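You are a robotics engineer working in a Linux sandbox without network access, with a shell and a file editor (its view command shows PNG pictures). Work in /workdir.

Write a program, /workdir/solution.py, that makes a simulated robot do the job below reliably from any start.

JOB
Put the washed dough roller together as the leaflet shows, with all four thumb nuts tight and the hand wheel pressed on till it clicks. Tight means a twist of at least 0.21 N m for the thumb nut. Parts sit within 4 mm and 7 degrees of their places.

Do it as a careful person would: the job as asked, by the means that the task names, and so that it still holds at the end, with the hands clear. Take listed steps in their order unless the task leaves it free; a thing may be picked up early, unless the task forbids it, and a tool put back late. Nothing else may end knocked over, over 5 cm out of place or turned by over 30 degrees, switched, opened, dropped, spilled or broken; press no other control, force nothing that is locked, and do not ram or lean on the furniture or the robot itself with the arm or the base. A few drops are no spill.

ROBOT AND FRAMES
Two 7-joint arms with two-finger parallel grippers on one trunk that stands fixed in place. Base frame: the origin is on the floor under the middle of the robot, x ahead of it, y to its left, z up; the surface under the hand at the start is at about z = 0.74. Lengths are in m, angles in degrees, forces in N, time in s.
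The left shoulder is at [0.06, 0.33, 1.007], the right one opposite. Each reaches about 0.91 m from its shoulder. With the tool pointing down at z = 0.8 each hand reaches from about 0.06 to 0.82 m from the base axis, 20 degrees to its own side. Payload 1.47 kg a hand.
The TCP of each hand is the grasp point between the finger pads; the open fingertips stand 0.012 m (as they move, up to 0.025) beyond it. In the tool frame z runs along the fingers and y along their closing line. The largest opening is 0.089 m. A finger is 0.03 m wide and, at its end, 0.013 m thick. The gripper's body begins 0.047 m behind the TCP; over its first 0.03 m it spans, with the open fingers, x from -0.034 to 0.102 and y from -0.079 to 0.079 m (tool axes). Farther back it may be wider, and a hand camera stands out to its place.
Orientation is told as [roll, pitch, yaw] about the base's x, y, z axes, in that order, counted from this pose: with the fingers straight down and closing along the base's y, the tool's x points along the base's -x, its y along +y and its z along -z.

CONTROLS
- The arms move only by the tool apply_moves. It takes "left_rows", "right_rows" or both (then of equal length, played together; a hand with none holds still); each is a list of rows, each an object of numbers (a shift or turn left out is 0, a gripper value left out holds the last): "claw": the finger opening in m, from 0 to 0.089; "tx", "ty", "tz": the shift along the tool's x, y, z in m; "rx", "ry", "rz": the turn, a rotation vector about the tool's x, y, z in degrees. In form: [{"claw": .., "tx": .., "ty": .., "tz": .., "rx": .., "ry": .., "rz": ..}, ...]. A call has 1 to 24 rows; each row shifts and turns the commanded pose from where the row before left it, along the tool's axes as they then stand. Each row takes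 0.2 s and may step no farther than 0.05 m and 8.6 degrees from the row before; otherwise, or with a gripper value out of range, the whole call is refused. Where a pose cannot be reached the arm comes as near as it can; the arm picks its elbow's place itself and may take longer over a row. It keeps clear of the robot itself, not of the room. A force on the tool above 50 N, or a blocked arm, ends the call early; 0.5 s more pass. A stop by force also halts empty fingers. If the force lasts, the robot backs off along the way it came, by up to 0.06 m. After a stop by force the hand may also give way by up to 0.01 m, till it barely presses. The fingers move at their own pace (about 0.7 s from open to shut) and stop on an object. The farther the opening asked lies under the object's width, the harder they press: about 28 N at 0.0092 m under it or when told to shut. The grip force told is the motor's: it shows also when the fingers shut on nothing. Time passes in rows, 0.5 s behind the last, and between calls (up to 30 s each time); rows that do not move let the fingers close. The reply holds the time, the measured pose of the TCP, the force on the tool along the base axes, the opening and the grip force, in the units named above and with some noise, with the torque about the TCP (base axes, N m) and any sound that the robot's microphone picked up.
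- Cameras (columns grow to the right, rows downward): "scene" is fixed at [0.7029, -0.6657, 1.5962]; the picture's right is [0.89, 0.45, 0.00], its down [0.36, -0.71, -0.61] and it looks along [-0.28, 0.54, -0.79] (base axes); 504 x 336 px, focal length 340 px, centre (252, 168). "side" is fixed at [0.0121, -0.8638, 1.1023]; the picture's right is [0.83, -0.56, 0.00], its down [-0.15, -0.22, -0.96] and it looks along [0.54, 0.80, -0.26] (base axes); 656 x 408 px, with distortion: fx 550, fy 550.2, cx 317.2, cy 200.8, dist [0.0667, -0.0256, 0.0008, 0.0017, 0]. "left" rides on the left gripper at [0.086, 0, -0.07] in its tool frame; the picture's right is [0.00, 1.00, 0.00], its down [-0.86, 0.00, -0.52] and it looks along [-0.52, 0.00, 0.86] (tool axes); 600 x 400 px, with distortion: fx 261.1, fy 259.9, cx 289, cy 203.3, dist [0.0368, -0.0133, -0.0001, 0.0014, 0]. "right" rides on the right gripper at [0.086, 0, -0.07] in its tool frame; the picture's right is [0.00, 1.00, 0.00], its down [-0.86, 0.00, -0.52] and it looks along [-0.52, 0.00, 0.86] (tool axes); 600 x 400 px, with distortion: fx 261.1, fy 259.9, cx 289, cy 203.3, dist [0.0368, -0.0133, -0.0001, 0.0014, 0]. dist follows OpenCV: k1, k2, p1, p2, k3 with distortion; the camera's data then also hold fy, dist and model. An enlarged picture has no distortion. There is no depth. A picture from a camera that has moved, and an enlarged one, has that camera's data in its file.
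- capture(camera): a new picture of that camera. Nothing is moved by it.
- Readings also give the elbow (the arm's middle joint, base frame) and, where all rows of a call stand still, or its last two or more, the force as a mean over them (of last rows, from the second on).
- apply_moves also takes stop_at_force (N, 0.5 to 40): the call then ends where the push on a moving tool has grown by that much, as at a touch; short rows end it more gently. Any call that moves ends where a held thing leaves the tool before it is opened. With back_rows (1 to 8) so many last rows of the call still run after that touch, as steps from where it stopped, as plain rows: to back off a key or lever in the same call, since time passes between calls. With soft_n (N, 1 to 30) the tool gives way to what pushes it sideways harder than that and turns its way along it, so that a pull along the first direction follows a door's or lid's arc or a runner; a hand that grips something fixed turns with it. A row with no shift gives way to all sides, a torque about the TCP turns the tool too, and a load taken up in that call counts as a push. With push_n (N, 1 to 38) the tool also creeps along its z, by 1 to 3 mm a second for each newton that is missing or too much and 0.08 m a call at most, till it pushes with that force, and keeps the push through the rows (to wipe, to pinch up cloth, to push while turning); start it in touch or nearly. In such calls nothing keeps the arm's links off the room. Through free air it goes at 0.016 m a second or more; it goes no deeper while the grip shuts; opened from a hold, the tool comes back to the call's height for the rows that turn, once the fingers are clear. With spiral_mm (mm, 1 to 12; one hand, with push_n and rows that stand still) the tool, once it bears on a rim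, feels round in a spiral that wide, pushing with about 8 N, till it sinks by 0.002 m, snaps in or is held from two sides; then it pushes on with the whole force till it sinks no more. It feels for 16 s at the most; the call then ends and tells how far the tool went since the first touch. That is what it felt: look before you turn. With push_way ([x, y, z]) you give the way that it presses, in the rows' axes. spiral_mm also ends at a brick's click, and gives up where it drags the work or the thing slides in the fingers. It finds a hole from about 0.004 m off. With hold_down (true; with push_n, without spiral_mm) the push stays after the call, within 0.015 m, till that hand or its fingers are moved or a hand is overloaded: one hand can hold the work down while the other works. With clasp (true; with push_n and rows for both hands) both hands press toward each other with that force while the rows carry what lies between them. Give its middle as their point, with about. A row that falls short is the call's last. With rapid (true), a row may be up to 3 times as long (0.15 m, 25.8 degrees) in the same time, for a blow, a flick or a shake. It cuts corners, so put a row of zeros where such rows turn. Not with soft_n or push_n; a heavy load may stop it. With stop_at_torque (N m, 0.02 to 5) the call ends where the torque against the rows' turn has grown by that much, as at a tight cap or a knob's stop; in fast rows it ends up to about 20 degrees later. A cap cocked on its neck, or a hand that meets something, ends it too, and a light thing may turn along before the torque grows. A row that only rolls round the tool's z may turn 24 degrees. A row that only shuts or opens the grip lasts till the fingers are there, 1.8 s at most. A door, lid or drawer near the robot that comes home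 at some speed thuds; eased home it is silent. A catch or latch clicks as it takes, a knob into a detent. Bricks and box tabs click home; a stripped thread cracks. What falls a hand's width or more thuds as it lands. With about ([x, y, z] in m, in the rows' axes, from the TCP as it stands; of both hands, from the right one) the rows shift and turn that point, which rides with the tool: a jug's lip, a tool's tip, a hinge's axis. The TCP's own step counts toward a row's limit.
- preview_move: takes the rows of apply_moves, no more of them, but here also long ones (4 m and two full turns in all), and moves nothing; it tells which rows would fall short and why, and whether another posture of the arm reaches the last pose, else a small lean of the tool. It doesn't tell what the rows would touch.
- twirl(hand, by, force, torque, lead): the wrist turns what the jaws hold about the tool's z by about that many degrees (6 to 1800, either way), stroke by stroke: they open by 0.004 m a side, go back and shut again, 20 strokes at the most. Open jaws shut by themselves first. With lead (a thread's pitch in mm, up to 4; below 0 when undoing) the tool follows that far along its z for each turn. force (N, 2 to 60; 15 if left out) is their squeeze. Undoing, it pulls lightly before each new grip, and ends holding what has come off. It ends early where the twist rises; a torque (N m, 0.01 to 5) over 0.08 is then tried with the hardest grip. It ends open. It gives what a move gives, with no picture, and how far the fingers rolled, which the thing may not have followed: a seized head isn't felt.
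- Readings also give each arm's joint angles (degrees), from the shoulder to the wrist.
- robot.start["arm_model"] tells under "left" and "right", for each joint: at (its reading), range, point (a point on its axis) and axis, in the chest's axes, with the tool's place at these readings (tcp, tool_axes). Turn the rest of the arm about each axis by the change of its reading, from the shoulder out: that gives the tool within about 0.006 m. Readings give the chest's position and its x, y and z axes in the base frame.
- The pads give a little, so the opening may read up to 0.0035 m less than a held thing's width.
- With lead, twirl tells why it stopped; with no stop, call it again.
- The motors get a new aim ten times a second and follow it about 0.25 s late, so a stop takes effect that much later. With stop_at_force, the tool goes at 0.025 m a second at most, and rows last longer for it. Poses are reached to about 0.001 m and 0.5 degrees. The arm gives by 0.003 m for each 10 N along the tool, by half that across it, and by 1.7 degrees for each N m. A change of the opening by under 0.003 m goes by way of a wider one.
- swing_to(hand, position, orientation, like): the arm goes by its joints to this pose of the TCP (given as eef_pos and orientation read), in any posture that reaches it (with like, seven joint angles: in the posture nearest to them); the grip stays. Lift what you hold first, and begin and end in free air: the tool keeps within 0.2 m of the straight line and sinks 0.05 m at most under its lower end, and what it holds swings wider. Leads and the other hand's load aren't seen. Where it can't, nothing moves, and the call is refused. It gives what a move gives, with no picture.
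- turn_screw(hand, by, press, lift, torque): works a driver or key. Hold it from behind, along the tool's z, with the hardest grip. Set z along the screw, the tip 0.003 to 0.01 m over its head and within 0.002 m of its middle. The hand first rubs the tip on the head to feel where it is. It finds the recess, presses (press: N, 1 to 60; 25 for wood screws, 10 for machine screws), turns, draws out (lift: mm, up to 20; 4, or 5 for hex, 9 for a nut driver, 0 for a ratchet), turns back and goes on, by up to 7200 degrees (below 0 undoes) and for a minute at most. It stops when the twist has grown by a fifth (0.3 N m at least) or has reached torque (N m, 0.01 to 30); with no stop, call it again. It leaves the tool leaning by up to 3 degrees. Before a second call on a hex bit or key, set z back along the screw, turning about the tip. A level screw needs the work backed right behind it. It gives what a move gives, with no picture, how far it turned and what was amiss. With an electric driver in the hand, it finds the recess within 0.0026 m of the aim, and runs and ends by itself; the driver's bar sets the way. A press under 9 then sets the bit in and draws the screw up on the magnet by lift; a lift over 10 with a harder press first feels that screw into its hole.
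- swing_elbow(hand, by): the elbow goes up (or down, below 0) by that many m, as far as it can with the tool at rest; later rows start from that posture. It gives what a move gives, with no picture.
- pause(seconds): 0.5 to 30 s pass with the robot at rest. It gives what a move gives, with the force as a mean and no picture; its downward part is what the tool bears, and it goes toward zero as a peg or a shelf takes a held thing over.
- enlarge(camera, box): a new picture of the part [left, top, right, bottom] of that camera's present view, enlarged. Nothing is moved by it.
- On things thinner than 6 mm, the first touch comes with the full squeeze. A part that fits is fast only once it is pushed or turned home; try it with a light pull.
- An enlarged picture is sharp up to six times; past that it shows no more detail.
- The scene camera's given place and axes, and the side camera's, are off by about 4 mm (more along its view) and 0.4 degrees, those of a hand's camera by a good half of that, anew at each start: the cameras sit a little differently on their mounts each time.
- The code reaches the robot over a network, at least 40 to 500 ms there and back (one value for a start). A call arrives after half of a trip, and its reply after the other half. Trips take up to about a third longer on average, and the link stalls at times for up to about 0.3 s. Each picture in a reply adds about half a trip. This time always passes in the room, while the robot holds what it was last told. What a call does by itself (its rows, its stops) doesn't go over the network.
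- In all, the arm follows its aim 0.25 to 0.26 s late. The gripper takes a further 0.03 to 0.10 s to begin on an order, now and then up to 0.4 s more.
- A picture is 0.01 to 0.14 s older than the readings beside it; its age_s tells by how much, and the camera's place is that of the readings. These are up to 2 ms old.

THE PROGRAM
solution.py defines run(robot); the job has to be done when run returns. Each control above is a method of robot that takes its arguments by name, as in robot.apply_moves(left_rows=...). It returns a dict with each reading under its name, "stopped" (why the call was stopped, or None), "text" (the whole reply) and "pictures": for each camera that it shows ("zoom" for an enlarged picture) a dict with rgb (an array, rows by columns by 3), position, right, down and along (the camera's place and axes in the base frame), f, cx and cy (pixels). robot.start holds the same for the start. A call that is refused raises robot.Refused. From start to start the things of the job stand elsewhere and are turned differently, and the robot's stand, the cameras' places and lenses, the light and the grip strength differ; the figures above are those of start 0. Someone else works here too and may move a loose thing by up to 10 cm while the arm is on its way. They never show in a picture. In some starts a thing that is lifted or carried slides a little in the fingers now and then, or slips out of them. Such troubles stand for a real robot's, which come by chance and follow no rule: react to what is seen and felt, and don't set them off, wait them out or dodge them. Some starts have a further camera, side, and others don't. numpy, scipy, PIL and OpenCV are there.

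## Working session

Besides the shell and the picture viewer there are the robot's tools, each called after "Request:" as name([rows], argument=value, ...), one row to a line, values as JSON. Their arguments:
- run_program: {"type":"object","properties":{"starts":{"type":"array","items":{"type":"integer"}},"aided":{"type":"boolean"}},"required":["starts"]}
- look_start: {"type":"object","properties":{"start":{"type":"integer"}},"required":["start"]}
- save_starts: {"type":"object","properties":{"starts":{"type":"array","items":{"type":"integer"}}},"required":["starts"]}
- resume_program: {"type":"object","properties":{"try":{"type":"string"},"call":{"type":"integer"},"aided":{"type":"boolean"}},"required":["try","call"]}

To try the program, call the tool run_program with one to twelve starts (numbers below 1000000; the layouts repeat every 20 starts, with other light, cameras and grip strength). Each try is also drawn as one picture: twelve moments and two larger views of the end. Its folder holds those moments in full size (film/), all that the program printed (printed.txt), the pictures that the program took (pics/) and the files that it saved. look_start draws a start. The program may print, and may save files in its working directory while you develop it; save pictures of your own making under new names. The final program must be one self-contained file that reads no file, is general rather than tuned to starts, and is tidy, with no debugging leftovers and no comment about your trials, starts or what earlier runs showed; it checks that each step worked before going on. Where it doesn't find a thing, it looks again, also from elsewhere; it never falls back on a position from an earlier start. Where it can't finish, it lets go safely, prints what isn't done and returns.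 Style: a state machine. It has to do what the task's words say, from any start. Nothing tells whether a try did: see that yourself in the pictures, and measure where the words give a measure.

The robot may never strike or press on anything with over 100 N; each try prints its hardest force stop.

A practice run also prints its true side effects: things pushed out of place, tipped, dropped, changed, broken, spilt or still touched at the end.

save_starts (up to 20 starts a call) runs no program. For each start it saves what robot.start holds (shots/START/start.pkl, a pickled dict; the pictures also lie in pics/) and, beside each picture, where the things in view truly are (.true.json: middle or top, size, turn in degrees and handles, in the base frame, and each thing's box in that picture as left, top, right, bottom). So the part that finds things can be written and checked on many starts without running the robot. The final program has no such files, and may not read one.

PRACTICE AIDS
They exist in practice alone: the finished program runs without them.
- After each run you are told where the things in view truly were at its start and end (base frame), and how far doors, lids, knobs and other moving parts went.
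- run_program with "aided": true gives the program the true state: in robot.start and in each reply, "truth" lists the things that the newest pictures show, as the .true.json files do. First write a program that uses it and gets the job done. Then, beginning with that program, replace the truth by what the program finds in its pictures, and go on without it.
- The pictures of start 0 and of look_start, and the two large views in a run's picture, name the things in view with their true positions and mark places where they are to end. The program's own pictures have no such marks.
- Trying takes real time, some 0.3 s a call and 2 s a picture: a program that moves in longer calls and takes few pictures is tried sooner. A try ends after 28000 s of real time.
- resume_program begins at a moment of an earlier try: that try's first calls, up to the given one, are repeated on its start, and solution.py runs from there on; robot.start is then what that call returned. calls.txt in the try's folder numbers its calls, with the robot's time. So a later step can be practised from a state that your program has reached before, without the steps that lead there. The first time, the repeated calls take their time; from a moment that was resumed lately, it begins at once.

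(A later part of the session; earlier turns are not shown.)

```bash
cd /workdir && cat src/00_head.py src/10_shapes.py src/11_parts.py
```

```text
"""Assembles the dough roller with two arms, guided by the hand cameras and by touch."""
import collections
import contextlib
import enum
import functools
import itertools
from dataclasses import dataclass

import cv2
import numpy as np
from scipy import ndimage
from scipy.spatial import ConvexHull
from scipy.spatial.transform import Rotation

X, Y, Z = np.eye(3)
SIGNS = (-1, 1)


# ------------------------------------------------------------------ poses (4 x 4 matrices)

def pose(place=(0, 0, 0), axes=None):
    result = np.eye(4)
    result[:3, 3] = place
    if axes is not None:
        result[:3, :3] = axes
    return result


def shift(x=0.0, y=0.0, z=0.0):
    return pose((x, y, z))


def rotation(vector):
    return cv2.Rodrigues(np.asarray(vector, float))[0]


def turn(axis, degrees):
    return pose(axes=rotation(axis * np.radians(degrees)))


def rotation_vector(axes):
    return Rotation.from_matrix(axes).as_rotvec()


def inverse(at):
    return pose(-at[:3, :3].T @ at[:3, 3], at[:3, :3].T)


def carry(at, points):
    return np.asarray(points) @ at[:3, :3].T + at[:3, 3]


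def moved(at, by):
    return pose(by) @ at


def nudge(at, twist):
    """The pose shifted by twist[:3] and turned about its own origin by twist[3:], in base axes."""
    return pose(at[:3, 3] + twist[:3], rotation(twist[3:]) @ at[:3, :3])


def twist_between(start, end):
    return np.r_[end[:3, 3] - start[:3, 3], rotation_vector(end[:3, :3] @ start[:3, :3].T)]


def apart(first, second):
    """Distance in m and angle in degrees between two poses."""
    twist = twist_between(first, second)
    return np.linalg.norm(twist[:3]), np.degrees(np.linalg.norm(twist[3:]))


def heading(at):
    return np.degrees(np.arctan2(at[1, 0], at[0, 0]))


def unit(vector):
    return vector / np.maximum(np.linalg.norm(vector, axis=-1, keepdims=True), 1e-12)


def turns(axis, step):
    return [turn(axis, degrees) for degrees in range(0, 360, step)]


def products(first, second):
    return [one @ other for one in first for other in second]


def wrapped(degrees):
    return (degrees + 180) % 360 - 180


POINTING_DOWN = turn(Y, 180)


def tool_pose(place, orientation):
    axes = Rotation.from_euler("xyz", orientation, degrees=True).as_matrix()
    return pose(place, axes) @ POINTING_DOWN


def orientation_of(tool):
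    return Rotation.from_matrix((tool @ POINTING_DOWN)[:3, :3]).as_euler("xyz", degrees=True).tolist()


def upright_tool(place, yaw, lean=(0, 0, 0)):
    return pose(place, rotation(lean)) @ turn(Z, yaw) @ POINTING_DOWN


def lean_and_yaw(tool):
    """Splits a tool's orientation into a lean from the vertical (a rotation vector) and a yaw in degrees."""
    axis = np.array([tool[1, 2], -tool[0, 2], 0.0])
    lean = unit(axis) * np.arctan2(np.linalg.norm(axis), -tool[2, 2])
    return lean, heading(rotation(-lean) @ -tool[:3, :3])


# ------------------------------------------------------------------ shapes

HOLE, RED, GREEN, YELLOW, BLUE, ORANGE, WOOD, PLAIN, BLACK = range(9)


class Solid:
    """A convex body: its corners, its planes (n . p + d <= 0 inside) and its edges."""

    def __init__(self, corners, colour=PLAIN):
        corners = np.array(corners, float)
        hull = ConvexHull(corners)
        self.colour = colour
        self.corners = corners[hull.vertices]
        _, first, face = np.unique(np.round(hull.equations, 5) + 0.0, axis=0,
                                   return_index=True, return_inverse=True)
        self.planes = hull.equations[first]
        self.edges = []
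        for i, neighbours in enumerate(hull.neighbors):
            for k, j in enumerate(neighbours):
                if i < j and face[i] != face[j]:
                    start, end = corners[np.delete(hull.simplices[i], k)]
                    self.edges.append((start, end, self.planes[face[i], :3], self.planes[face[j], :3]))
        self.middle, self.half = (corners.min(0) + corners.max(0)) / 2, np.ptp(corners, axis=0) / 2
        self.radius = np.linalg.norm(corners - self.middle, axis=1).max()

    def gap(self, points):
        """A lower bound on each point's distance from the body; below zero inside it."""
        return (points @ self.planes[:, :3].T + self.planes[:, 3]).max(-1)

    def skin(self, spacing):
        """Points spread over the surface."""
        axes = [middle + np.linspace(-half, half, 2 + int(2 * half / spacing))
                for middle, half in zip(self.middle, self.half)]
        grid = np.stack(np.meshgrid(*axes), -1).reshape(-1, 3)
        grid = grid[np.abs(self.gap(grid)) < spacing / 2]
        for _ in range(2):
            gaps = grid @ self.planes[:, :3].T + self.planes[:, 3]
            grid = grid - gaps.max(1)[:, None] * self.planes[gaps.argmax(1), :3]
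        return np.vstack([grid, self.corners])

    def entry(self, eye, targets):
        """How far along each line from the eye to its target the body begins (inf if it is missed)."""
        ways, to_middle = targets - eye, self.middle - eye
        result = np.full(len(ways), np.inf)
        near = (ways @ to_middle) ** 2 > (to_middle @ to_middle - self.radius ** 2) * (ways * ways).sum(1)
        if near.any():
            rate = ways[near] @ self.planes[:, :3].T
            rate[np.abs(rate) < 1e-12] = 1e-12
            crossing = -(self.planes[:, :3] @ eye + self.planes[:, 3]) / rate
            enter = np.where(rate < 0, crossing, -np.inf).max(1)
            leave = np.where(rate > 0, crossing, np.inf).min(1)
            result[near] = np.where((enter < leave) & (enter > 0), enter, np.inf)
        return result


def span(half):
    return -half, half


def box(xs, ys, zs, colour=PLAIN):
    return Solid(list(itertools.product(xs, ys, zs)), colour)


def prism(outline, top, margin=0.0):
    return Solid(np.vstack([circle(Z, (x, y, z), margin, 8) for x, y in outline for z in (TABLE, top)]))


def circle(axis, middle, radius, sides):
    angles = (np.arange(sides) + 0.5) * 2 * np.pi / sides
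    first, second = np.roll(axis, 1), np.roll(axis, 2)
    return middle + radius * (np.outer(np.cos(angles), first) + np.outer(np.sin(angles), second))


def lathed(axis, profile, colour=PLAIN, through=(0, 0, 0)):
    """A convex body of revolution; the profile lists (place along the axis, radius)."""
    sides = 40 if max(radius for _, radius in profile) > 0.012 else 20
    return Solid(np.vstack([circle(axis, through + axis * along, radius, sides)
                            for along, radius in profile]), colour)


class Shape:
    """A thing made of solids, with points along its edges and round the mouths of its holes."""

    def __init__(self, solids, holes=(), spacing=0.002):
        self.solids = solids
        self.corners = np.vstack([solid.corners for solid in solids])
        self.middle, self.half = (self.corners.min(0) + self.corners.max(0)) / 2, np.ptp(self.corners, axis=0) / 2
        self.holes, self.spacing = holes, spacing

    def edges(self):
        """For each point on an edge: its place, the edge's direction, the two faces' normals, and its colour."""
        rows, colours = [], []
        for solid in self.solids:
            own = []
            for start, end, first, second in solid.edges:
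                count = max(1, round(np.linalg.norm(end - start) / self.spacing))
                for share in (np.arange(count) + 0.5) / count:
                    own.append((start + share * (end - start), unit(end - start), first, second))
            own = np.array(own)
            free = np.ones(len(own), bool)
            for other, (out, back) in itertools.product(self.solids, ((2, 3), (3, 2))):
                if other is not solid:
                    free &= other.gap(own[:, 0] + 2e-4 * own[:, out] - 1e-4 * own[:, back]) > 0
            rows.extend(own[free])
            colours += [solid.colour] * free.sum()
        for axis, middle, radius in self.holes:
            for point in circle(np.abs(axis), np.array(middle), radius, 16):
                inward = unit(middle - point)
                rows.append((point, np.cross(axis, inward), axis, inward))
                colours.append(HOLE)
        return (*np.array(rows).transpose(1, 0, 2), np.array(colours))

    @property
    def points(self):
        return self.edges[0]

    def outline(self, eye):
        """The points, directions and colours of the contours and of the sharp edges that face the eye."""
        points, tangents, first, second, colours = self.edges
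        toward, sharp = unit(eye - points), (first * second).sum(1) < 0.6
        first, second = (toward * first).sum(1), (toward * second).sum(1)
        shown = (first * second < 0) | (sharp & (first > 0) & (second > 0))
        shown &= (colours != HOLE) | (first > 0.2)
        return points[shown], tangents[shown], colours[shown]

    def entry(self, eye, targets):
        return np.min([solid.entry(eye, targets) for solid in self.solids], 0)


# ------------------------------------------------------------------ the hand

CAMERA_MOUNT = shift(0.0858, 0, -0.07) @ turn(Y, -31.1) @ turn(Z, 90)
WIDEST = 0.089


def fingertip(opening):
    """How far the fingertips stand beyond the TCP: they swing on an arc."""
    return np.sqrt(0.055 ** 2 - (opening / 2 - 0.009) ** 2) - 0.030


@functools.lru_cache(maxsize=None)
def hand_shape(opening_mm):
    """The hand in the tool frame: two fingers, their two links, the housing, then the rest up to the wrist."""
    pad, tip = opening_mm / 2000, fingertip(opening_mm / 1000)
    solids = [box(span(0.015), (j * pad, j * (pad + 0.013)), (tip - 0.042, tip)) for j in SIGNS]
    link = [(pad, tip - 0.042), (pad + 0.016, tip - 0.042), (pad + 0.032, tip - 0.060),
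            (pad + 0.026, tip - 0.070), (0.3 * pad + 0.012, -0.050)]
    solids += [Solid([(x, j * y, z) for x in span(0.014) for y, z in link]) for j in SIGNS]
    housing = [(i * x, j * 0.052, z) for i in SIGNS for j in SIGNS for x, z in ((0.026, -0.047), (0.039, -0.155))]
    camera = carry(CAMERA_MOUNT, list(itertools.product(span(0.014), span(0.014), (-0.026, 0.002))))
    strut = [(x, y, z + dz) for x, z in ((0.035, -0.125), (0.085, -0.092)) for y in span(0.006) for dz in span(0.006)]
    solids += [Solid(housing), box(span(0.008), span(0.087), (-0.095, -0.045)),
               box((-0.058, -0.030), span(0.018), (-0.123, -0.083)), Solid(camera), Solid(strut),
               lathed(Z, [(-0.155, 0.048), (-0.19, 0.048), (-0.21, 0.075), (-0.31, 0.075)])]
    return Shape(solids)


def hand_at(opening):
    return hand_shape(round(1000 * opening))


@functools.lru_cache(maxsize=64)
def hand_skin(*hands):
    """Points on the fingers, and points on the rest, of a hand that goes through these openings."""
    fingers = [solid.skin(0.004) for hand in hands for solid in hand.solids[:2]]
    rest = [solid.skin(0.007) for hand in hands for solid in hand.solids[2:4]]
    rest += [solid.skin(0.007) for solid in hands[0].solids[4:-1]] + [hands[0].solids[-1].skin(0.016)]
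    return np.vstack(fingers), np.vstack(rest)


# ------------------------------------------------------------------ the parts
# When a part is fitted, its x runs along the rollers, toward the hand wheel, and its z is up.

TABLE, BOARD_TOP = 0.740, 0.749
PLATE_TOP = 0.012
FRAME_X, ROD_Y, ROD_TOP = 0.085, 0.036, 0.162
PEG_X, PEG_Y, PEG_SHOULDER, PEG_TOP = 0.050, 0.054, 0.064, 0.074
FRAME_HEIGHT, SLOT_FLOOR, SLOT_HALF = 0.1226, 0.032, 0.009


def base_shape():
    solids = [box(span(0.110), span(0.070), (0, PLATE_TOP), RED)]
    for i, j in itertools.product(SIGNS, SIGNS):
        rod, peg = (i * FRAME_X, j * ROD_Y, 0), (i * PEG_X, j * PEG_Y, 0)
        solids += [lathed(Z, [(PLATE_TOP, 0.004), (ROD_TOP - 0.005, 0.004), (ROD_TOP, 0.002)], through=rod),
                   lathed(Z, [(PLATE_TOP, 0.007), (PEG_SHOULDER, 0.007)], through=peg),
                   lathed(Z, [(PEG_SHOULDER, 0.0035), (PEG_TOP - 0.003, 0.0035), (PEG_TOP, 0.002)], through=peg)]
    return Shape(solids, spacing=0.004)


def frame_shape():
    cheek = [(SLOT_HALF, SLOT_FLOOR), (0.048, SLOT_FLOOR), (0.048, FRAME_HEIGHT),
             (SLOT_HALF + 0.004, FRAME_HEIGHT), (SLOT_HALF, FRAME_HEIGHT - 0.004)]
    solids = [box(span(0.010), span(0.048), (0, SLOT_FLOOR))]
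    solids += [Solid([(x, j * y, z) for x in span(0.010) for y, z in cheek]) for j in SIGNS]
    return Shape(solids, [(Z, (0, j * ROD_Y, FRAME_HEIGHT), 0.005) for j in SIGNS], spacing=0.003)


# On the board, a frame stands over two pegs.
FRAME_PEGS = Shape([lathed(Z, [(0, 0.0045), (0.013, 0.0045)], through=(0, j * ROD_Y, 0)) for j in SIGNS])


def roller_shape(colour, with_stub):
    solids = [lathed(X, [(-0.068, 0.020), (0.068, 0.020)], colour)]
    solids += [lathed(X, [(i * 0.068, 0.008), (i * 0.097, 0.008)]) for i in SIGNS]
    if with_stub:
        solids.append(lathed(X, [(0.097, 0.006), (0.114, 0.006), (0.1175, 0.0035)]))
    return Shape(solids, spacing=0.003)


def block_shape(height, colour):
    half = height / 2
    core = [(x, j * y, k * z) for x in span(0.011) for j in SIGNS for k in SIGNS
            for y, z in ((0.008, half - 0.0035), (0.0055, half))]
    flange = [(0.0136, half - 0.0033), (0.0128, half - 0.0033), (0.011, half - 0.0063)]
    flanges = [[(i * x, y, k * z) for x, z in flange for y in span(0.014) for k in SIGNS] for i in SIGNS]
    return Shape([Solid(corners, colour) for corners in (core, *flanges)], spacing=0.0015)


def feed_table_shape():
    solids = [box(span(0.066), span(0.029), (0, 0.009), GREEN)]
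    solids += [box((i * 0.060, i * 0.066), span(0.029), (0.009, 0.0255), GREEN) for i in SIGNS]
    return Shape(solids, [(Z, (i * PEG_X, 0, 0.009), 0.0045) for i in SIGNS], spacing=0.003)


def bar_shape():
    return Shape([box(span(0.010), span(0.048), span(0.005))],
                 [(k * Z, (0, j * ROD_Y, k * 0.005), 0.005) for j in SIGNS for k in SIGNS])


def nut_shape():
    return Shape([lathed(Z, [(0.005, 0.0147), (0.015, 0.0147)], BLACK), lathed(Z, [(0, 0.009), (0.005, 0.009)], BLACK)],
                 [(Z, (0, 0, 0.015), 0.0045), (-Z, (0, 0, 0), 0.0045)])


def wheel_shape():
    return Shape([lathed(X, [(-0.0062, 0.026), (0.007, 0.026)], BLACK),
                  lathed(X, [(-0.0183, 0.011), (-0.0062, 0.011)], BLACK),
                  lathed(X, [(0.007, 0.0055), (0.031, 0.0055), (0.033, 0.004)], RED, through=(0, 0, 0.017))])


ROUGH = 6.0


@dataclass(eq=False)
class Grip:
    """The tool's pose on a part, the width between the pads, and how little this grip is liked.

    A grip that costs ROUGH or more serves to move the part on the table, but not to fit it.
    """
    at: np.ndarray
    width: float
    cost: float = 0.0

    @functools.lru_cache(maxsize=8192)
    def fouls(self, shape, opening, slant):
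        """Whether the hand, opened that far, would meet the part itself; it comes in at a slant to its fingers."""
        points = carry(inverse(self.at), shape.points)
        points = np.vstack([points + away * turn(Y, slant)[:3, 2] for away in (0, 0.01, 0.025)])
        return any(solid.gap(points).min() < 0.001 for solid in hand_at(opening).solids[:6])


def pinch(middle, across, width, depths, tilts, cost=0.0, down=-Z):
    """Grips that close along `across`, tilted from `down`, with the fingertips some depth past `middle`."""
    grips = []
    for (rank, depth), tilt, side in itertools.product(enumerate(depths), tilts, SIGNS):
        along = rotation(across * np.radians(tilt)) @ down
        axes = np.array([np.cross(side * across, along), side * across, along]).T
        at = pose(np.array(middle) + (depth - fingertip(width)) * along, axes)
        grips.append(Grip(at, width, cost + 0.6 * rank + min(abs(tilt), 60) / 40))
    return grips


@dataclass(eq=False)
class Kind:
    """A kind of part: the turns that leave it the same, the ways it can lie (the usual one first), its grips.

    Small parts are found as a patch of their colour, of radius `patch`; the others by their outline.
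    """
    name: str
    shape: Shape
    symmetries: list
    rests: list
    grips: list
    patch: float = 0.0

    def core(self):
        """The middle of what has the part's main colour."""
        solids = self.shape.solids
        return Shape([solid for solid in solids if solid.colour == solids[0].colour]).middle

    def bulk(self):
        """The room that the part may take up while it is not known which way it faces."""
        middle, half = self.core, self.shape.half
        radius = np.linalg.norm((self.shape.corners - middle)[:, :2], axis=1).max() + 0.002
        return Shape([lathed(Z, [(-half[2], radius), (half[2] + 0.003, radius)], through=middle)])

    def spare_grips(self):
        """Grips for a tight spot: on any edge of the faces that the usual grips hold, and from any side."""
        points, grips = self.shape.points, []
        faces = {(np.abs(grip.at[:3, 1]).argmax(), grip.width): grip.at[:3, 3] for grip in self.grips}
        for (axis, width), between in faces.items():
            across, spots = np.eye(3)[axis], []
            for point in points[np.abs(points[:, axis] - between[axis] - width / 2) < 0.0008] - across * width / 2:
                copies = np.array([carry(same, point) for same in self.symmetries])
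                if all(np.linalg.norm(copies - spot, axis=1).min() > 0.3 * self.shape.half.max() for spot in spots):
                    spots.append(point)
            for spot, aside in itertools.product(spots, (0, -0.008, 0.008, -0.011, 0.011)):
                depth = 0.007 if abs(aside) < 0.01 else 0.004
                cost = 30 * np.linalg.norm(spot - self.core) + 60 * abs(aside) + (0 if self.rolls else ROUGH)
                grips += [Grip(grip.at @ shift(aside), width, cost)
                          for grip in pinch(spot, across, width, (depth,), range(0, 360, 15), down=np.roll(across, 1))]
        return grips

    @property
    def rolls(self):
        return self.grips is ROLLER_GRIPS

    def unlike(self, batches, degrees):
        """The batches of orientations, without those that look within so many degrees like an earlier one."""
        alike = [UPRIGHT] if self is WHEEL else self.symmetries
        kept, taken = [[] for _ in batches], np.zeros((1, 16))
        for own, batch in zip(kept, batches):
            for turned in batch:
                if (taken @ turned.ravel()).max() < 2 + 2 * np.cos(np.radians(degrees)):
                    own.append(turned)
                    taken = np.vstack([taken, *((turned @ same).ravel() for same in alike)])
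        return kept

    def orientations(self):
        """Two batches of orientations to start a fit from: those of rest, then all others."""
        anyhow = [pose(axes=axes) for axes in Rotation.random(2500, random_state=0).as_matrix()]
        return self.unlike([products(turns(Z, 30), self.rests), anyhow], 26)

    def leanings(self):
        """The orientations in which the part can lean on something, with one of its axes about level."""
        tilted = products(turns(Y, 10), [UPRIGHT, ON_SIDE]) + turns(X, 10)
        return self.unlike([products(turns(Z, 9), tilted)], 7)[0]


SLIGHT, STEEP = (0, -10, 10, -20, 20), (0, -10, 10, -20, 20, -30, 30, -45, 45, -60, 60)
ASLANT = (-30, 30, -45, 45, -60, 60)
UPRIGHT, ON_SIDE, ON_END, OVERTURNED = np.eye(4), turn(X, 90), turn(Y, -90), turn(X, 180)
HALF_TURNS = turns(Z, 180)
FLIPS = products(HALF_TURNS, turns(X, 180))
ROLLER_GRIPS = [grip for x in (0, -0.012, 0.012, -0.024, 0.024)
                for grip in pinch((x, 0, 0), Y, 0.040, (0.014, 0.009), SLIGHT, cost=abs(x) * 50)]


def block_kind(name, height, colour):
    """A bearing block; the costlier grips serve to take it up where it lies on its side or end."""
    grips = pinch(0 * Z, X, 0.028, (0.004, 0.001, -0.002), STEEP) + pinch(0 * Z, Y, 0.028, (0.003, 0.0), STEEP, 1.0)
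    for across, width, down in ((X, 0.028, Y), (Y, 0.028, X), (Z, height, X), (Z, height, Y)):
        grips += pinch(0 * Z, across, width, (0.003,), (0, 15), 1.5, down)
    return Kind(name, block_shape(height, colour), FLIPS, [UPRIGHT, ON_SIDE, ON_END], grips, 0.014)


BASE = Kind("base", base_shape(), HALF_TURNS, [UPRIGHT], [])
FRAME = Kind("side frame", frame_shape(), HALF_TURNS, [UPRIGHT, ON_END, ON_SIDE],
             pinch((0, 0.025, 0.095), X, 0.020, (0.010, 0.002), STEEP)
             + pinch((0, 0.0285, 0.085), Y, 0.039, (0.001, -0.003), ASLANT, ROUGH))
STEEL_ROLLER = Kind("steel roller", roller_shape(PLAIN, True), turns(X, 15), [UPRIGHT], ROLLER_GRIPS)
WOODEN_ROLLER = Kind("wooden roller", roller_shape(ORANGE, False), products(HALF_TURNS, turns(X, 15)), [UPRIGHT],
                     ROLLER_GRIPS)
GAP_BLOCK = block_kind("gap block", 0.032, YELLOW)
TOP_BLOCK = block_kind("top block", 0.026, BLUE)
FEED_TABLE = Kind("feed table", feed_table_shape(), HALF_TURNS, [UPRIGHT, ON_SIDE, OVERTURNED, ON_END],
                  [grip for y in (-0.014, 0.014, -0.019, 0.019)
                   for grip in pinch((0.063, y, 0.018), X, 0.006, (0.005, 0.002), STEEP, cost=abs(y) * 50)]
                  + pinch((0, 0, 0.0045), Y, 0.058, (0.002,), SLIGHT, cost=1.5)
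                  + pinch((0.055, 0, 0.0105), Y, 0.058, (0.0,), (45, 135), ROUGH))
BAR = Kind("top bar", bar_shape(), FLIPS, [UPRIGHT, ON_END, ON_SIDE],
           pinch((0, 0, 0), X, 0.020, (0.003, 0.001), STEEP) + pinch((0, 0.025, 0.005), X, 0.020, (-0.004,), (-45,), ROUGH)
           + pinch((0.003, 0.025, 0), Z, 0.010, (0.0,), (45,), ROUGH, -X))
NUT = Kind("thumb nut", nut_shape(), turns(Z, 15), [UPRIGHT, OVERTURNED, ON_SIDE],
           pinch((0, 0, 0.010), Y, 0.030, (0.0065, 0.0045), (0,))
           + pinch((0, 0, 0.010), Y, 0.030, (0.0035, 0.0005), (10, 20, 30, 45), cost=1.0)
           + pinch((-0.0021, 0, 0.0126), Y, 0.030, (0,), (45,), ROUGH)
           + pinch((-0.0045, 0, 0.0155), Y, 0.030, (0,), (60,), ROUGH)
           + pinch((-0.0054, 0, 0.0002), Y, 0.030, (0,), (120,), ROUGH), 0.015)
WHEEL = Kind("hand wheel", wheel_shape(), turns(X, 15), [UPRIGHT, ON_END],
             pinch((0.009, 0, 0), Y, 0.052, (0.011, 0.008), STEEP) + pinch((0.003, 0, 0), Y, 0.052, (0.007,), STEEP), 0.022)


@dataclass(eq=False)
class Step:
    """A part's seat on the base, and the way out of it.

    Coming in along that way, the part first meets something at `entry` and slides on easily up to `short`.
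    """
    kind: Kind
    seat: np.ndarray
    entry: float
    short: float = 0.0
    out: tuple = (0, 0, 1)


THREAD_LENGTH, THREAD_PITCH = 0.0075, 0.00125
LEAFLET = [
    *(Step(FRAME, shift(i * FRAME_X, 0, 0.014), 0.148) for i in SIGNS),
    Step(STEEL_ROLLER, shift(0, 0, 0.054), 0.091),
    *(Step(GAP_BLOCK, shift(i * FRAME_X, 0, 0.078), 0.075) for i in SIGNS),
    *(Step(FEED_TABLE, shift(0, j * PEG_Y, PEG_SHOULDER + 0.0005), 0.0095) for j in SIGNS),
    Step(WOODEN_ROLLER, shift(0, 0, 0.1015), 0.043),
    *(Step(TOP_BLOCK, shift(i * FRAME_X, 0, 0.1226), 0.0275) for i in SIGNS),
    *(Step(BAR, shift(i * FRAME_X, 0, 0.142), 0.025) for i in SIGNS),
    *(Step(NUT, shift(i * FRAME_X, j * ROD_Y, 0.147), 0.015, THREAD_LENGTH) for i in SIGNS for j in SIGNS),
    Step(WHEEL, shift(0.118, 0, 0.054), 0.0185, 0.005, (1, 0, 0)),
]
```

```bash
cd /workdir && cat src/50_job.py
```

```text
# ------------------------------------------------------------------ the job

class State(enum.Enum):
    """Each state is carried out by the method of Assembly that bears its name."""
    SURVEY = "find the base and the parts"
    CHOOSE = "choose the next part and look at it closely"
    PLAN = "choose the hand, the grip and the seat"
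    CLEAR = "move a neighbour out of the part's way"
    PICK = "take the part"
    CARRY = "bring it before its seat"
    INSERT = "slide it in"
    TIGHTEN = "run a nut down and tighten it"
    PRESS = "press the wheel on"
    RELEASE = "let go"
    CHECK = "see that the part sits right"
    SET_DOWN = "put the part on the table"
    RECOVER = "get clear after trouble"
    FINISH = "take the hands away"
    END = "return"


# Rounds of survey views for the left arm: the point looked at (x, and y from the base), yaw, tilt.
# The right arm's are their mirror images.
SURVEYS = [
    [((0.50, 0.32), 90, -10), ((0.52, 0.28), 190, -10), ((0.50, 0.0), 270, 0), ((0.47, 0.0), 150, 5), ((0.58, 0.0), 30, 15)],
    [((0.62, 0.36), 80, 8), ((0.42, 0.38), 150, -8), ((0.40, 0.12), 240, -5), ((0.56, 0.02), 200, -5), ((0.66, 0.14), 50, 12)],
    [((0.44, 0.44), 100, 0), ((0.64, 0.30), 200, -12), ((0.62, 0.18), 285, 10), ((0.42, -0.05), 220, 5), ((0.48, 0.12), 60, -5)],
]
# Where, in mm from the aim, one try after the other feels for a part's way in.
PROBES = [(0, 0)] * 3 + [(1.5, 0), (-1.5, 0), (0, 1.5), (0, -1.5), (2, 2), (-2, -2), (2, -2), (-2, 2)]
MOST_TROUBLES = 10  # for one part; setting it down to change the grip counts as one
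STROKE, NUT_TORQUE = 300, 0.30
WHEEL_HOME_PUSH, MOST_WHEEL_PUSH = 4, 17


class Assembly:
    """The state machine that works through the leaflet."""

    def __init__(self, robot):
        self.robot, self.scene = robot, Scene()
        self.arms = [Arm(robot, side) for side in ("left", "right")]
        self.arm, self.todo = self.arms[0], list(LEAFLET)
        self.part = self.plan_made = self.grip = self.goal = self.aim = None
        self.close_views, self.surveys, self.troubles = [], 0, 0
        self.left_at = None  # how far short of its seat the part was left, while that is still to be checked
        self.fast = False

    def run(self):
        state = State.SURVEY
        while state is not State.END:
            try:
                state = getattr(self, state.name.lower())()
            except (Trouble, self.robot.Refused) as trouble:
                print(f"Trouble in trying to {state.value}: {trouble}")
                state = self.after_trouble(state, trouble)
        for name, count in collections.Counter(step.kind.name for step in self.todo).items():
            print(f"Not done: {count} x {name}")
        if not self.todo:
            print("The dough roller is put together.")

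    def after_trouble(self, state, trouble):
        self.troubles += 1
        if state is State.FINISH or self.troubles > MOST_TROUBLES + 3:
            return State.END
        if isinstance(trouble, Dropped):
            self.part.at, self.grip = self.arm.now @ inverse(self.grip.at), None
            offset = self.part.at[:3, 3] - self.goal.at[:3, 3]
            if self.goal.step and np.linalg.norm(np.cross(offset, self.out())) < 0.03:
                self.left_at = min(offset @ self.out(), self.goal.step.entry)
        if isinstance(trouble, Dropped) or state in (State.PICK, State.CHECK):
            self.scene.mishap = self.part
        if self.left_at is not None:
            self.grip = None
        return State.SET_DOWN if self.grip and state is not State.SET_DOWN else State.RECOVER

    # -------------------------------------------------------------- moves and looks that the states share

    def home(self, arm):
        middle = self.scene.base.at[1, 3] if self.scene.base else 0.0
        place = pose((0.24, min(middle + 0.45, 0.5) if arm.sign > 0 else -0.5, 1.08))
        return upright_tool(place[:3, 3], arm.bearing(place) + 180 + np.clip(arm.roll, -60, 60))

    def work_with(self, arm):
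        """Takes the other hand out of this one's way."""
        for other in self.arms:
            if other is not arm and apart(other.now, self.home(other))[0] > 0.12:
                self.cross(other, self.home(other))
        self.arm = arm

    def travel(self, arm, goal, claw=None):
        self.work_with(arm)
        self.cross(arm, goal, claw)

    def cross(self, arm, goal, claw=None):
        """Takes the hand up, across and down to the goal; on the way the fingers go to the opening `claw`."""
        load = carry(inverse(self.grip.at), self.part.kind.shape.points) if self.grip else ()
        raised, over = self.scene.relief().route(arm, goal, claw or arm.width, load)
        stopped = raised is not arm.now and arm.move(*arm.line(arm.now, raised))
        self.check_hold()
        stopped = stopped or arm.swing(over)
        self.check_hold()
        if over is not goal:
            stopped = stopped or arm.move(*arm.line(arm.now, goal), claw=claw)
            self.check_hold()
        if stopped or (np.array(apart(arm.now, goal)) > (0.012, 5)).any():
            arm.shunned.append(goal)
            raise Trouble(f"the {arm.side} hand did not get there ({stopped or 'out of reach'})")
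        if claw and abs(arm.width - claw) > 0.0012:
            arm.fingers(claw)

    def check_hold(self):
        if self.grip and self.arm.width < self.grip.width - 0.0045:
            raise Dropped(f"the {self.part.kind.name} has left the fingers")

    def look_at(self, thing, count, avoid=()):
        """Close views of a thing, by the hand at work unless the other one is much nearer."""
        views = []
        for arm in sorted(self.arms, key=lambda arm: np.linalg.norm(thing.middle - arm.shoulder) - 0.15 * (arm is self.arm)):
            for tool in vantages(arm, thing, self.scene, count - len(views), [*avoid, *views]):
                with contextlib.suppress(Trouble):
                    self.travel(arm, tool)
                    views.append(arm.camera.take(thing.surroundings(0.025)))
        if not views:
            raise Trouble(f"there is no good look at the {thing.kind.name}")
        return views

    def out(self):
        return self.scene.base.at[:3, :3] @ self.goal.step.out if self.goal.step else Z

    def short_of(self, tool):
        return (self.arm.now[:3, 3] - tool[:3, 3]) @ self.out()

    # -------------------------------------------------------------- finding

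    def look_round(self, middle):
        """The next round of survey views."""
        outlooks, self.surveys, views = SURVEYS[self.surveys % len(SURVEYS)], self.surveys + 1, []
        for arm in sorted(self.arms, key=lambda arm: arm is not self.arm):
            for (x, y), yaw, tilt in outlooks:
                tool = arm.pulled_in(looking_at(np.array([x, middle + arm.sign * y, TABLE]), arm.sign * yaw, 0.40, tilt))
                if has_room(arm, tool, self.scene.relief()):
                    with contextlib.suppress(Trouble):
                        self.travel(arm, tool, claw=WIDEST)
                        views.append(arm.camera.take())
        return views

    def survey(self):
        scene, first = self.scene, [arm.camera.first for arm in self.arms]
        views = [] if self.surveys else first
        for _ in range(2):
            views = views + self.look_round(scene.base.at[1, 3] if scene.base else red_middle(first))
            scene.read(views, collections.Counter(step.kind for step in self.todo))
            if len(scene.loose) == len(self.todo) and all(thing.exact or thing.kind.patch for thing in scene.loose):
                break
        scene.loose.sort(key=lambda thing: np.linalg.norm(thing.middle - scene.base.middle))
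        if not scene.fitted:
            self.choose_wheel_side()
        return State.CHOOSE

    def choose_wheel_side(self):
        """The base is the same both ways round: the wheel goes to the end where it is easier to press on."""
        scene, costs = self.scene, []
        wheels = [thing for thing in scene.loose if thing.kind is WHEEL] or [scene.base]
        nearest = min(self.arms, key=lambda arm: np.linalg.norm(wheels[0].middle - arm.shoulder))
        scene.fitted = LEAFLET[:-1]
        planner = Planner(self.arms, scene, Thing(WHEEL, UPRIGHT))
        scene.fitted = []
        for same in BASE.symmetries:
            seat = seat_of(LEAFLET[-1], Thing(BASE, scene.base.at @ same))
            costs.append(min(grip.cost + planner.stance(arm, seat, grip, RELEASE_ROOM).cost + 5 * (arm is not nearest)
                             for grip in WHEEL.grips for arm in self.arms))
        scene.base.at = scene.base.at @ BASE.symmetries[np.argmin(costs)]

    def inspect(self, thing):
        """Finds out how a part lies; returns the close views of it, or none if it is not there."""
        self.scene.blanks.append(thing.middle)
        views = self.look_at(thing, 2)
        found = self.scene.orient(thing, views)
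        if found.support < 0.42 or found.weakest < 0.2:
            return []
        self.scene.blanks.pop()
        thing.at, thing.exact = found.at, True
        return views

    def choose(self):
        if not self.todo or self.troubles > MOST_TROUBLES:
            return State.FINISH
        kind = self.todo[0].kind
        self.part = next((thing for thing in self.scene.loose if thing.kind is kind), None)
        if not self.part:
            raise Trouble(f"no {kind.name} is to be seen")
        for other in self.scene.neighbours(self.part):
            if not other.exact:
                self.inspect(other)
        unsure = kind.patch or self.troubles or not self.part.exact
        self.close_views = self.inspect(self.part) if unsure else []
        if unsure and not self.close_views:
            raise Trouble(f"the {kind.name} is not where it was seen")
        return State.PLAN

    def adopt_plan(self, seats):
        """Takes on the best plan that the robot confirms, if there is one; with no seats, one for a lay-by."""
        for _ in range(8):
            planner = Planner(self.arms, self.scene, self.part)
            plan = planner.plan(on_table(self.part.at), seats or planner.lay_bys(), seats and self.left_at is None)
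            if not plan.arm:
                break
            take, put = plan.pick.tool, planner.stance(plan.arm, plan.goal, plan.grip, RELEASE_ROOM).tool
            self.work_with(plan.arm)
            if plan.arm.can_reach(take, put):
                self.plan_made, self.goal = plan, plan.goal
                return True
            plan.arm.shunned.append(put if plan.arm.can_reach(take) else take)
        return False

    def plan(self):
        steps = [step for step in self.todo if step.kind is self.part.kind] if self.left_at is None else [self.goal.step]
        if self.adopt_plan([seat_of(step, self.scene.base) for step in steps]):
            return State.PICK
        if self.left_at is not None:
            raise Trouble(f"there is no way to take the {self.part.kind.name} again")
        return State.CLEAR

    def clear(self):
        name, self.close_views = self.part.kind.name, []
        for self.part in self.scene.neighbours(self.part):
            if self.part.exact and self.adopt_plan([]):
                return State.PICK
        raise Trouble(f"there is no way to bring the {name} to its seat")

    # -------------------------------------------------------------- handling

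    def pick(self):
        plan, part, scene = self.plan_made, self.part, self.scene
        arm, grip, shape = plan.arm, plan.grip, part.kind.shape
        back = way_off(plan.pick.tool)
        self.travel(arm, moved(plan.pick.tool, 0.055 * back), claw=plan.pick.opening)
        view, others, lever = arm.camera.take(), scene.bodies(part), part.at[:3, 3] - part.middle
        loose = freedom(0.0012, 3, lever=lever) if self.close_views else freedom((0.002, 0.002, 0.0005), (0.3, 0.3, 1.5), lever=lever)
        found = fit(shape, part.at, [view, *self.close_views], others, loose)
        if fit(shape, found.at, [view], others, 0.4 * loose, wide=False).support < 0.2:
            raise Trouble(f"the {part.kind.name} is no longer there")
        tool, part.at = found.at @ inverse(part.at) @ plan.pick.tool, found.at
        stopped = arm.move(moved(tool, 0.05 * back), moved(tool, 0.008 * back), step=0.01, stop_at_force=5)
        stopped = stopped or arm.move(tool, step=0.0025, stop_at_force=5)
        if stopped and apart(arm.now, tool)[0] > 0.005:
            arm.shunned.append(tool)
            scene.bumps.append(tool)
            raise Trouble(f"the fingers met something on their way to the {part.kind.name}")
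        if not stopped:
            arm.settle(tool, 0.001)
        off = (inverse(tool) @ arm.now)[:3, 3] * (1, 0, 1)
        arm.fingers(0)
        if abs(arm.width - grip.width) > 0.004:
            arm.fingers(plan.pick.opening)
            raise Trouble(f"the fingers did not close on the {part.kind.name} as they should")
        self.grip = Grip(inverse(part.at) @ tool @ pose(off), grip.width)
        scene.loose.remove(part)
        if self.left_at is not None:
            self.take_aim(staying=True)
            return State.PRESS if part.kind is WHEEL else State.INSERT
        aside = Relief(scene.fitted_bodies(scene.base.at)).way_out(shape, part.at)
        if aside.any():
            arm.move(moved(arm.now, 0.002 * Z), moved(arm.now, 0.002 * Z + aside), step=0.004, stop_at_force=8)
        arm.move(moved(arm.now, 0.025 * Z), step=0.007)
        self.check_hold()
        return State.CARRY if self.goal.step else State.SET_DOWN

    def take_aim(self, staying=False):
        """Works out how the hand must stand at the goal, with the part as it now lies in the fingers."""
        if self.goal.step:
            self.goal = seat_of(self.goal.step, self.scene.base)
        planner = Planner(self.arms, self.scene, self.part, 0.003, staying)
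        self.aim = planner.stance(self.arm, self.goal, self.grip, RELEASE_ROOM)
        if self.aim.tool is None:
            raise Trouble(f"the {self.part.kind.name} cannot be brought home in this grip")

    def measure(self):
        """One look shows how the part lies in the fingers, and that the base has stayed where it was."""
        view, shape, base = self.arm.camera.take(), self.part.kind.shape, self.scene.base
        start = view.tool @ inverse(self.grip.at)
        lever, across = start[:3, 3] - carry(view.tool, 0.015 * Z), view.tool[:3, 1]
        crosswise = unit(np.cross(across, carry(start, self.part.kind.core) - view.eye[:3, 3]))
        axes = np.array([crosswise, across, np.cross(crosswise, across)]).T
        narrow = freedom((0.001, 0.0002, 0.0004), (0.2, 1, 0.2), axes, lever)
        wide = freedom((0.007, 0.0003, 0.005), (0.5, 10, 0.5), axes, lever)
        held = steady_or_shifted(shape, start, [view], [], narrow, wide)
        pads = view.tool @ shift(z=0.015)
        far_off = best_of(fit(shape, pads @ shift(x) @ turn(Y, degrees) @ inverse(pads) @ start, [view], [], wide)
                          for x in (-0.03, -0.015, 0, 0.015, 0.03) for degrees in (-40, -20, 0, 20, 40))
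        if far_off.support > max(0.55, 1.2 * held.support + 0.03):
            held = far_off
        if held.support < 0.3:
            raise Trouble(f"it is not clear how the {self.part.kind.name} lies in the fingers")
        self.grip = Grip(inverse(held.at) @ view.tool, self.grip.width)
        found = steady_or_shifted(BASE.shape, base.at, [view], self.scene.bodies()[1:] + [(shape, held.at)],
                                  freedom((0.0003, 0.0003, 0.0001), (0, 0, 0.1)), Scene.BASE_FREEDOM)
        if found.count > 30 and found.support < 0.15:
            raise Trouble("the base is no longer where it was")
        if found.support > 0.5 and (np.array(apart(found.at, base.at)) > (0.0015, 1)).any():
            base.at = found.at

    def carry(self):
        self.take_aim()
        for _ in range(3):
            self.travel(self.arm, moved(self.aim.tool, self.goal.waiting))
            self.measure()
            self.take_aim(staying=True)
            if (np.array(apart(self.arm.now, moved(self.aim.tool, self.goal.waiting))) < (0.006, 4)).all():
                return State.INSERT
        raise Trouble(f"the {self.part.kind.name} keeps shifting in the fingers")

    def push(self, seat, force):
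        """Moves in toward the seat till the force grows by that much; slowly where a touch is to be expected."""
        step, depths = self.goal.step, [self.short_of(seat)]
        end = step.short - 0.004 * step.out[2]
        while depths[-1] > end:
            near = min(abs(depths[-1] - step.entry), abs(depths[-1] - step.short)) < 0.012
            depths.append(max(depths[-1] - (0.002 if near else 0.008), end))
        self.arm.move(*(moved(seat, depth * self.out()) for depth in depths[1:] or [end]), stop_at_force=force)
        self.check_hold()

    def insert(self):
        arm, step, out = self.arm, self.goal.step, self.out()
        across, arm.heard, self.fast = self.scene.base.at[:3, 1], "", False
        for first, second in PROBES:
            seat = moved(self.aim.tool, 0.001 * (first * across + second * np.cross(out, across)))
            mouth = moved(seat, (step.entry + 0.004) * out)
            stopped = arm.move(moved(seat, self.goal.waiting) if self.short_of(mouth) > 0.02 else mouth, mouth,
                               step=0.01, stop_at_force=5)
            self.check_hold()
            if stopped:
                raise Trouble(f"the {step.kind.name} met something on the way to its seat")
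            self.left_at = None
            arm.settle(mouth, along=out)
            self.push(seat, 5)
            if self.short_of(seat) < max(step.entry - 0.008, step.short + 0.003) and self.work_in(seat):
                self.left_at = step.short
                return {NUT: State.TIGHTEN, WHEEL: State.PRESS}.get(step.kind, State.RELEASE)
            if not self.draw_out(seat, np.clip(arm.force @ out, 0, 25) + 12):
                return State.RELEASE
            self.measure()
            self.take_aim(staying=True)
        raise Trouble(f"the {step.kind.name} does not go in")

    def work_in(self, seat):
        """Eases a part that has begun to go in but binds, giving way to what pushes it sideways."""
        arm, out = self.arm, self.out()
        for force in (7, 10, 13, 16):
            if self.short_of(seat) < self.goal.step.short + 0.0025:
                return True
            sideways = arm.force - (arm.force @ out) * out
            seat = moved(seat, np.clip(0.0003 * sideways, -0.001, 0.001))
            arm.move(moved(seat, (self.short_of(seat) + 0.003) * out))
            self.push(seat, force)
        return self.short_of(seat) < self.goal.step.short + 0.0025

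    def tighten(self):
        """Runs the nut down stroke by stroke, with the hand upright over the rod, then twists it tight."""
        arm, seat = self.arm, self.goal.at
        down = (seat @ NUT.grips[0].at)[:3, 3]

        def centred():
            return upright_tool(down + self.left_at * Z, lean_and_yaw(arm.now)[1])

        if not self.grip or (np.array(apart(arm.now, centred())) > (0.0025, 2.5)).any():
            if self.grip:
                self.let_go()
            arm = min(self.arms, key=lambda arm: np.linalg.norm(down - arm.shoulder) - 0.1 * (arm is self.arm))
            start = upright_tool(down + self.left_at * Z, arm.bearing(seat) + 180 + 130)
            self.travel(arm, moved(start, 0.04 * Z), claw=0.044)
            if arm.move(start, step=0.01, stop_at_force=5):
                raise Trouble("the fingers met something on their way to the nut")
            arm.settle(start, 0.001)
        self.grip = None
        for _ in range(14):
            degrees = max(arm.roll + STROKE / 2, 10)
            count = int(degrees / 24) + 1
            sink = min(THREAD_PITCH * degrees / 360, self.left_at)
            stopped = arm.play([{"claw": 0.025}] + [{"rz": degrees / count, "tz": sink / count}] * count, stop_at_torque=0.12)
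            if arm.width < 0.026:
                raise Trouble("the nut is not on its rod")
            if stopped:
                arm.read(self.robot.twirl(hand=arm.side, by=360, force=15, torque=NUT_TORQUE, lead=1000 * THREAD_PITCH))
                self.fast = "torque" in (arm.reply["stopped"] or "")
                if self.fast:
                    return State.RELEASE
            self.left_at -= sink
            degrees = STROKE / 2 - arm.roll
            count = int(abs(degrees) / 24) + 1
            arm.play([{"claw": 0.038}] + [{"rz": -degrees / count}] * count)
            arm.settle(centred(), 0.001)
        raise Trouble("the nut does not get tight")

    def press(self):
        """Pushes the wheel on, a millimetre at a time, till it has clicked and bears on its stop."""
        arm, out, free = self.arm, self.out(), self.arm.force
        push = 0.0
        while self.short_of(self.aim.tool) > -0.005 and push < (WHEEL_HOME_PUSH if clicked(arm) else MOST_WHEEL_PUSH):
            arm.play([dict(zip(("tx", "ty", "tz"), (-0.001 * out @ arm.now[:3, :3]).tolist()))] + [{"tx": 0.0}] * 2)
            self.check_hold()
            push = (arm.force - free) @ out
        self.fast = clicked(arm)
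        if not self.fast and self.draw_out(self.aim.tool, max(push, 0) + 6):
            raise Trouble("the wheel did not click")
        return State.RELEASE

    def draw_out(self, seat, force):
        """Takes the part back out of its way in; where it sticks, it is to be left."""
        depth, goal = self.short_of(seat), moved(seat, (self.goal.step.entry + 0.01) * self.out())
        loosened = moved(self.arm.now, 0.004 * self.out())
        stuck = self.arm.move(*self.arm.between(self.arm.now, loosened, 0.001), goal, step=0.005, stop_at_force=force)
        self.check_hold()
        self.left_at = depth if stuck else None
        return not stuck

    def let_go(self):
        """Opens the fingers just enough, and lifts the hand off."""
        arm, self.grip = self.arm, None
        if arm.width < self.aim.opening - 0.002:
            arm.fingers(self.aim.opening)
        off = moved(arm.now, 0.02 * way_off(arm.now))
        height = max(self.aim.tool[2, 3] + self.goal.waiting[2] - 0.01, off[2, 3] + 0.01)
        arm.move(*arm.between(arm.now, off, 0.005), moved(off, (height - off[2, 3]) * Z), step=0.03)

    def release(self):
        self.let_go()
        return State.CHECK

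    def check(self):
        """Looks for the part in its seat, and failing that on the way into it."""
        step, scene, part, views = self.goal.step, self.scene, self.part, []
        seat, out = scene.base.at @ step.seat, self.out()
        part.at = moved(seat, max(self.left_at, 0) * out if not self.fast else 0 * Z)
        loose = freedom((0.0015, 0.0015, 0.003), 2, seat[:3, :3], part.at[:3, 3] - part.middle)
        if part not in scene.loose:
            scene.loose.insert(0, part)
        for depths in ([0], np.arange(0, step.entry + 0.006, 0.005)):
            views += self.look_at(part, 2, views)
            found = best_of([steady_or_shifted(step.kind.shape, moved(seat, depth * out), views, scene.bodies(part),
                                               0.2 * loose, loose) for depth in depths])
            seated = found.support > 0.3 and (np.array(apart(found.at, seat)) < (0.0035, 6)).all()
            if seated and (self.fast or step.kind not in (NUT, WHEEL)):
                return self.tick_off(step)
        part.at, self.left_at, self.close_views = found.at, max((found.at[:3, 3] - seat[:3, 3]) @ out, 0), views[-2:]
        self.troubles += 1
        if found.support < 0.42 or self.troubles > MOST_TROUBLES:
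            self.left_at = None
            scene.loose.remove(part)
            raise Trouble(f"the {step.kind.name} is not in its seat")
        if step.kind is NUT and self.left_at < step.short + 0.003:
            scene.loose.remove(part)
            return State.TIGHTEN
        return State.PLAN

    def tick_off(self, step):
        self.scene.loose.remove(self.part)
        self.scene.fitted.append(step)
        self.todo.remove(step)
        self.troubles, self.left_at, self.fast = 0, None, False
        for arm in self.arms:
            arm.shunned = []
        return State.CHOOSE

    def set_down(self):
        """Puts the part on the planned lay-by; after trouble, back where it came from or on any lay-by."""
        arm, planned = self.arm, not self.goal.step
        if not planned:
            planner = Planner(self.arms, self.scene, self.part)
            spots = [on_table(self.part.at)] + planner.lay_bys()
            self.goal = min(spots, key=lambda spot: planner.stance(arm, spot, self.grip, RELEASE_ROOM).cost
                            + (spot is not spots[0]))
        self.take_aim()
        self.travel(arm, moved(self.aim.tool, self.goal.waiting))
        if not arm.move(moved(self.aim.tool, 0.01 * Z), step=0.01, stop_at_force=3):
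            arm.move(moved(self.aim.tool, -0.012 * Z), step=0.002, stop_at_force=3)
        self.check_hold()
        self.part.at = arm.now @ inverse(self.grip.at)
        self.scene.loose.insert(0, self.part)
        self.let_go()
        self.troubles += planned
        return State.CHOOSE if planned else State.RECOVER

    def recover(self):
        """Leaves the hands empty and raised, for a new look."""
        arm = self.arm
        if self.grip:
            arm.move(moved(arm.now, (TABLE - arm.now[2, 3]) * Z), step=0.004, stop_at_force=3)
            arm.fingers(min(self.grip.width + 0.012, WIDEST))
            self.grip = None
        elif self.left_at is not None and arm.width < self.aim.opening - 0.002:
            arm.fingers(self.aim.opening)
        arm.move(*arm.line(arm.now, arm.pulled_in(moved(arm.now, max(TABLE + 0.27 - arm.now[2, 3], 0.01) * Z))), step=0.02)
        if self.troubles > MOST_TROUBLES:
            return State.FINISH
        return State.SURVEY if self.left_at is None else State.CHECK

    def finish(self):
        self.travel(self.arm, self.home(self.arm))
        return State.END


def clicked(arm):
    return "snap" in arm.heard or "click" in arm.heard


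def way_off(tool):
    """The steepest way up that does not take a finger against what lies between them."""
    return unit(Z - tool[2, 1] * tool[:3, 1])


def red_middle(views):
    """About how far to the left the base's red plate lies."""
    chart = Chart(views, (0.2, -0.4), (0.8, 0.5), 0.005)
    red = cv2.blur(chart.colour(RED, TABLE + PLATE_TOP), (31, 31))
    return chart.places(np.unravel_index(red.argmax(), red.shape)[::-1])[1] if red.max() > 0.15 else 0.0


def run(robot):
    Assembly(robot).run()
```

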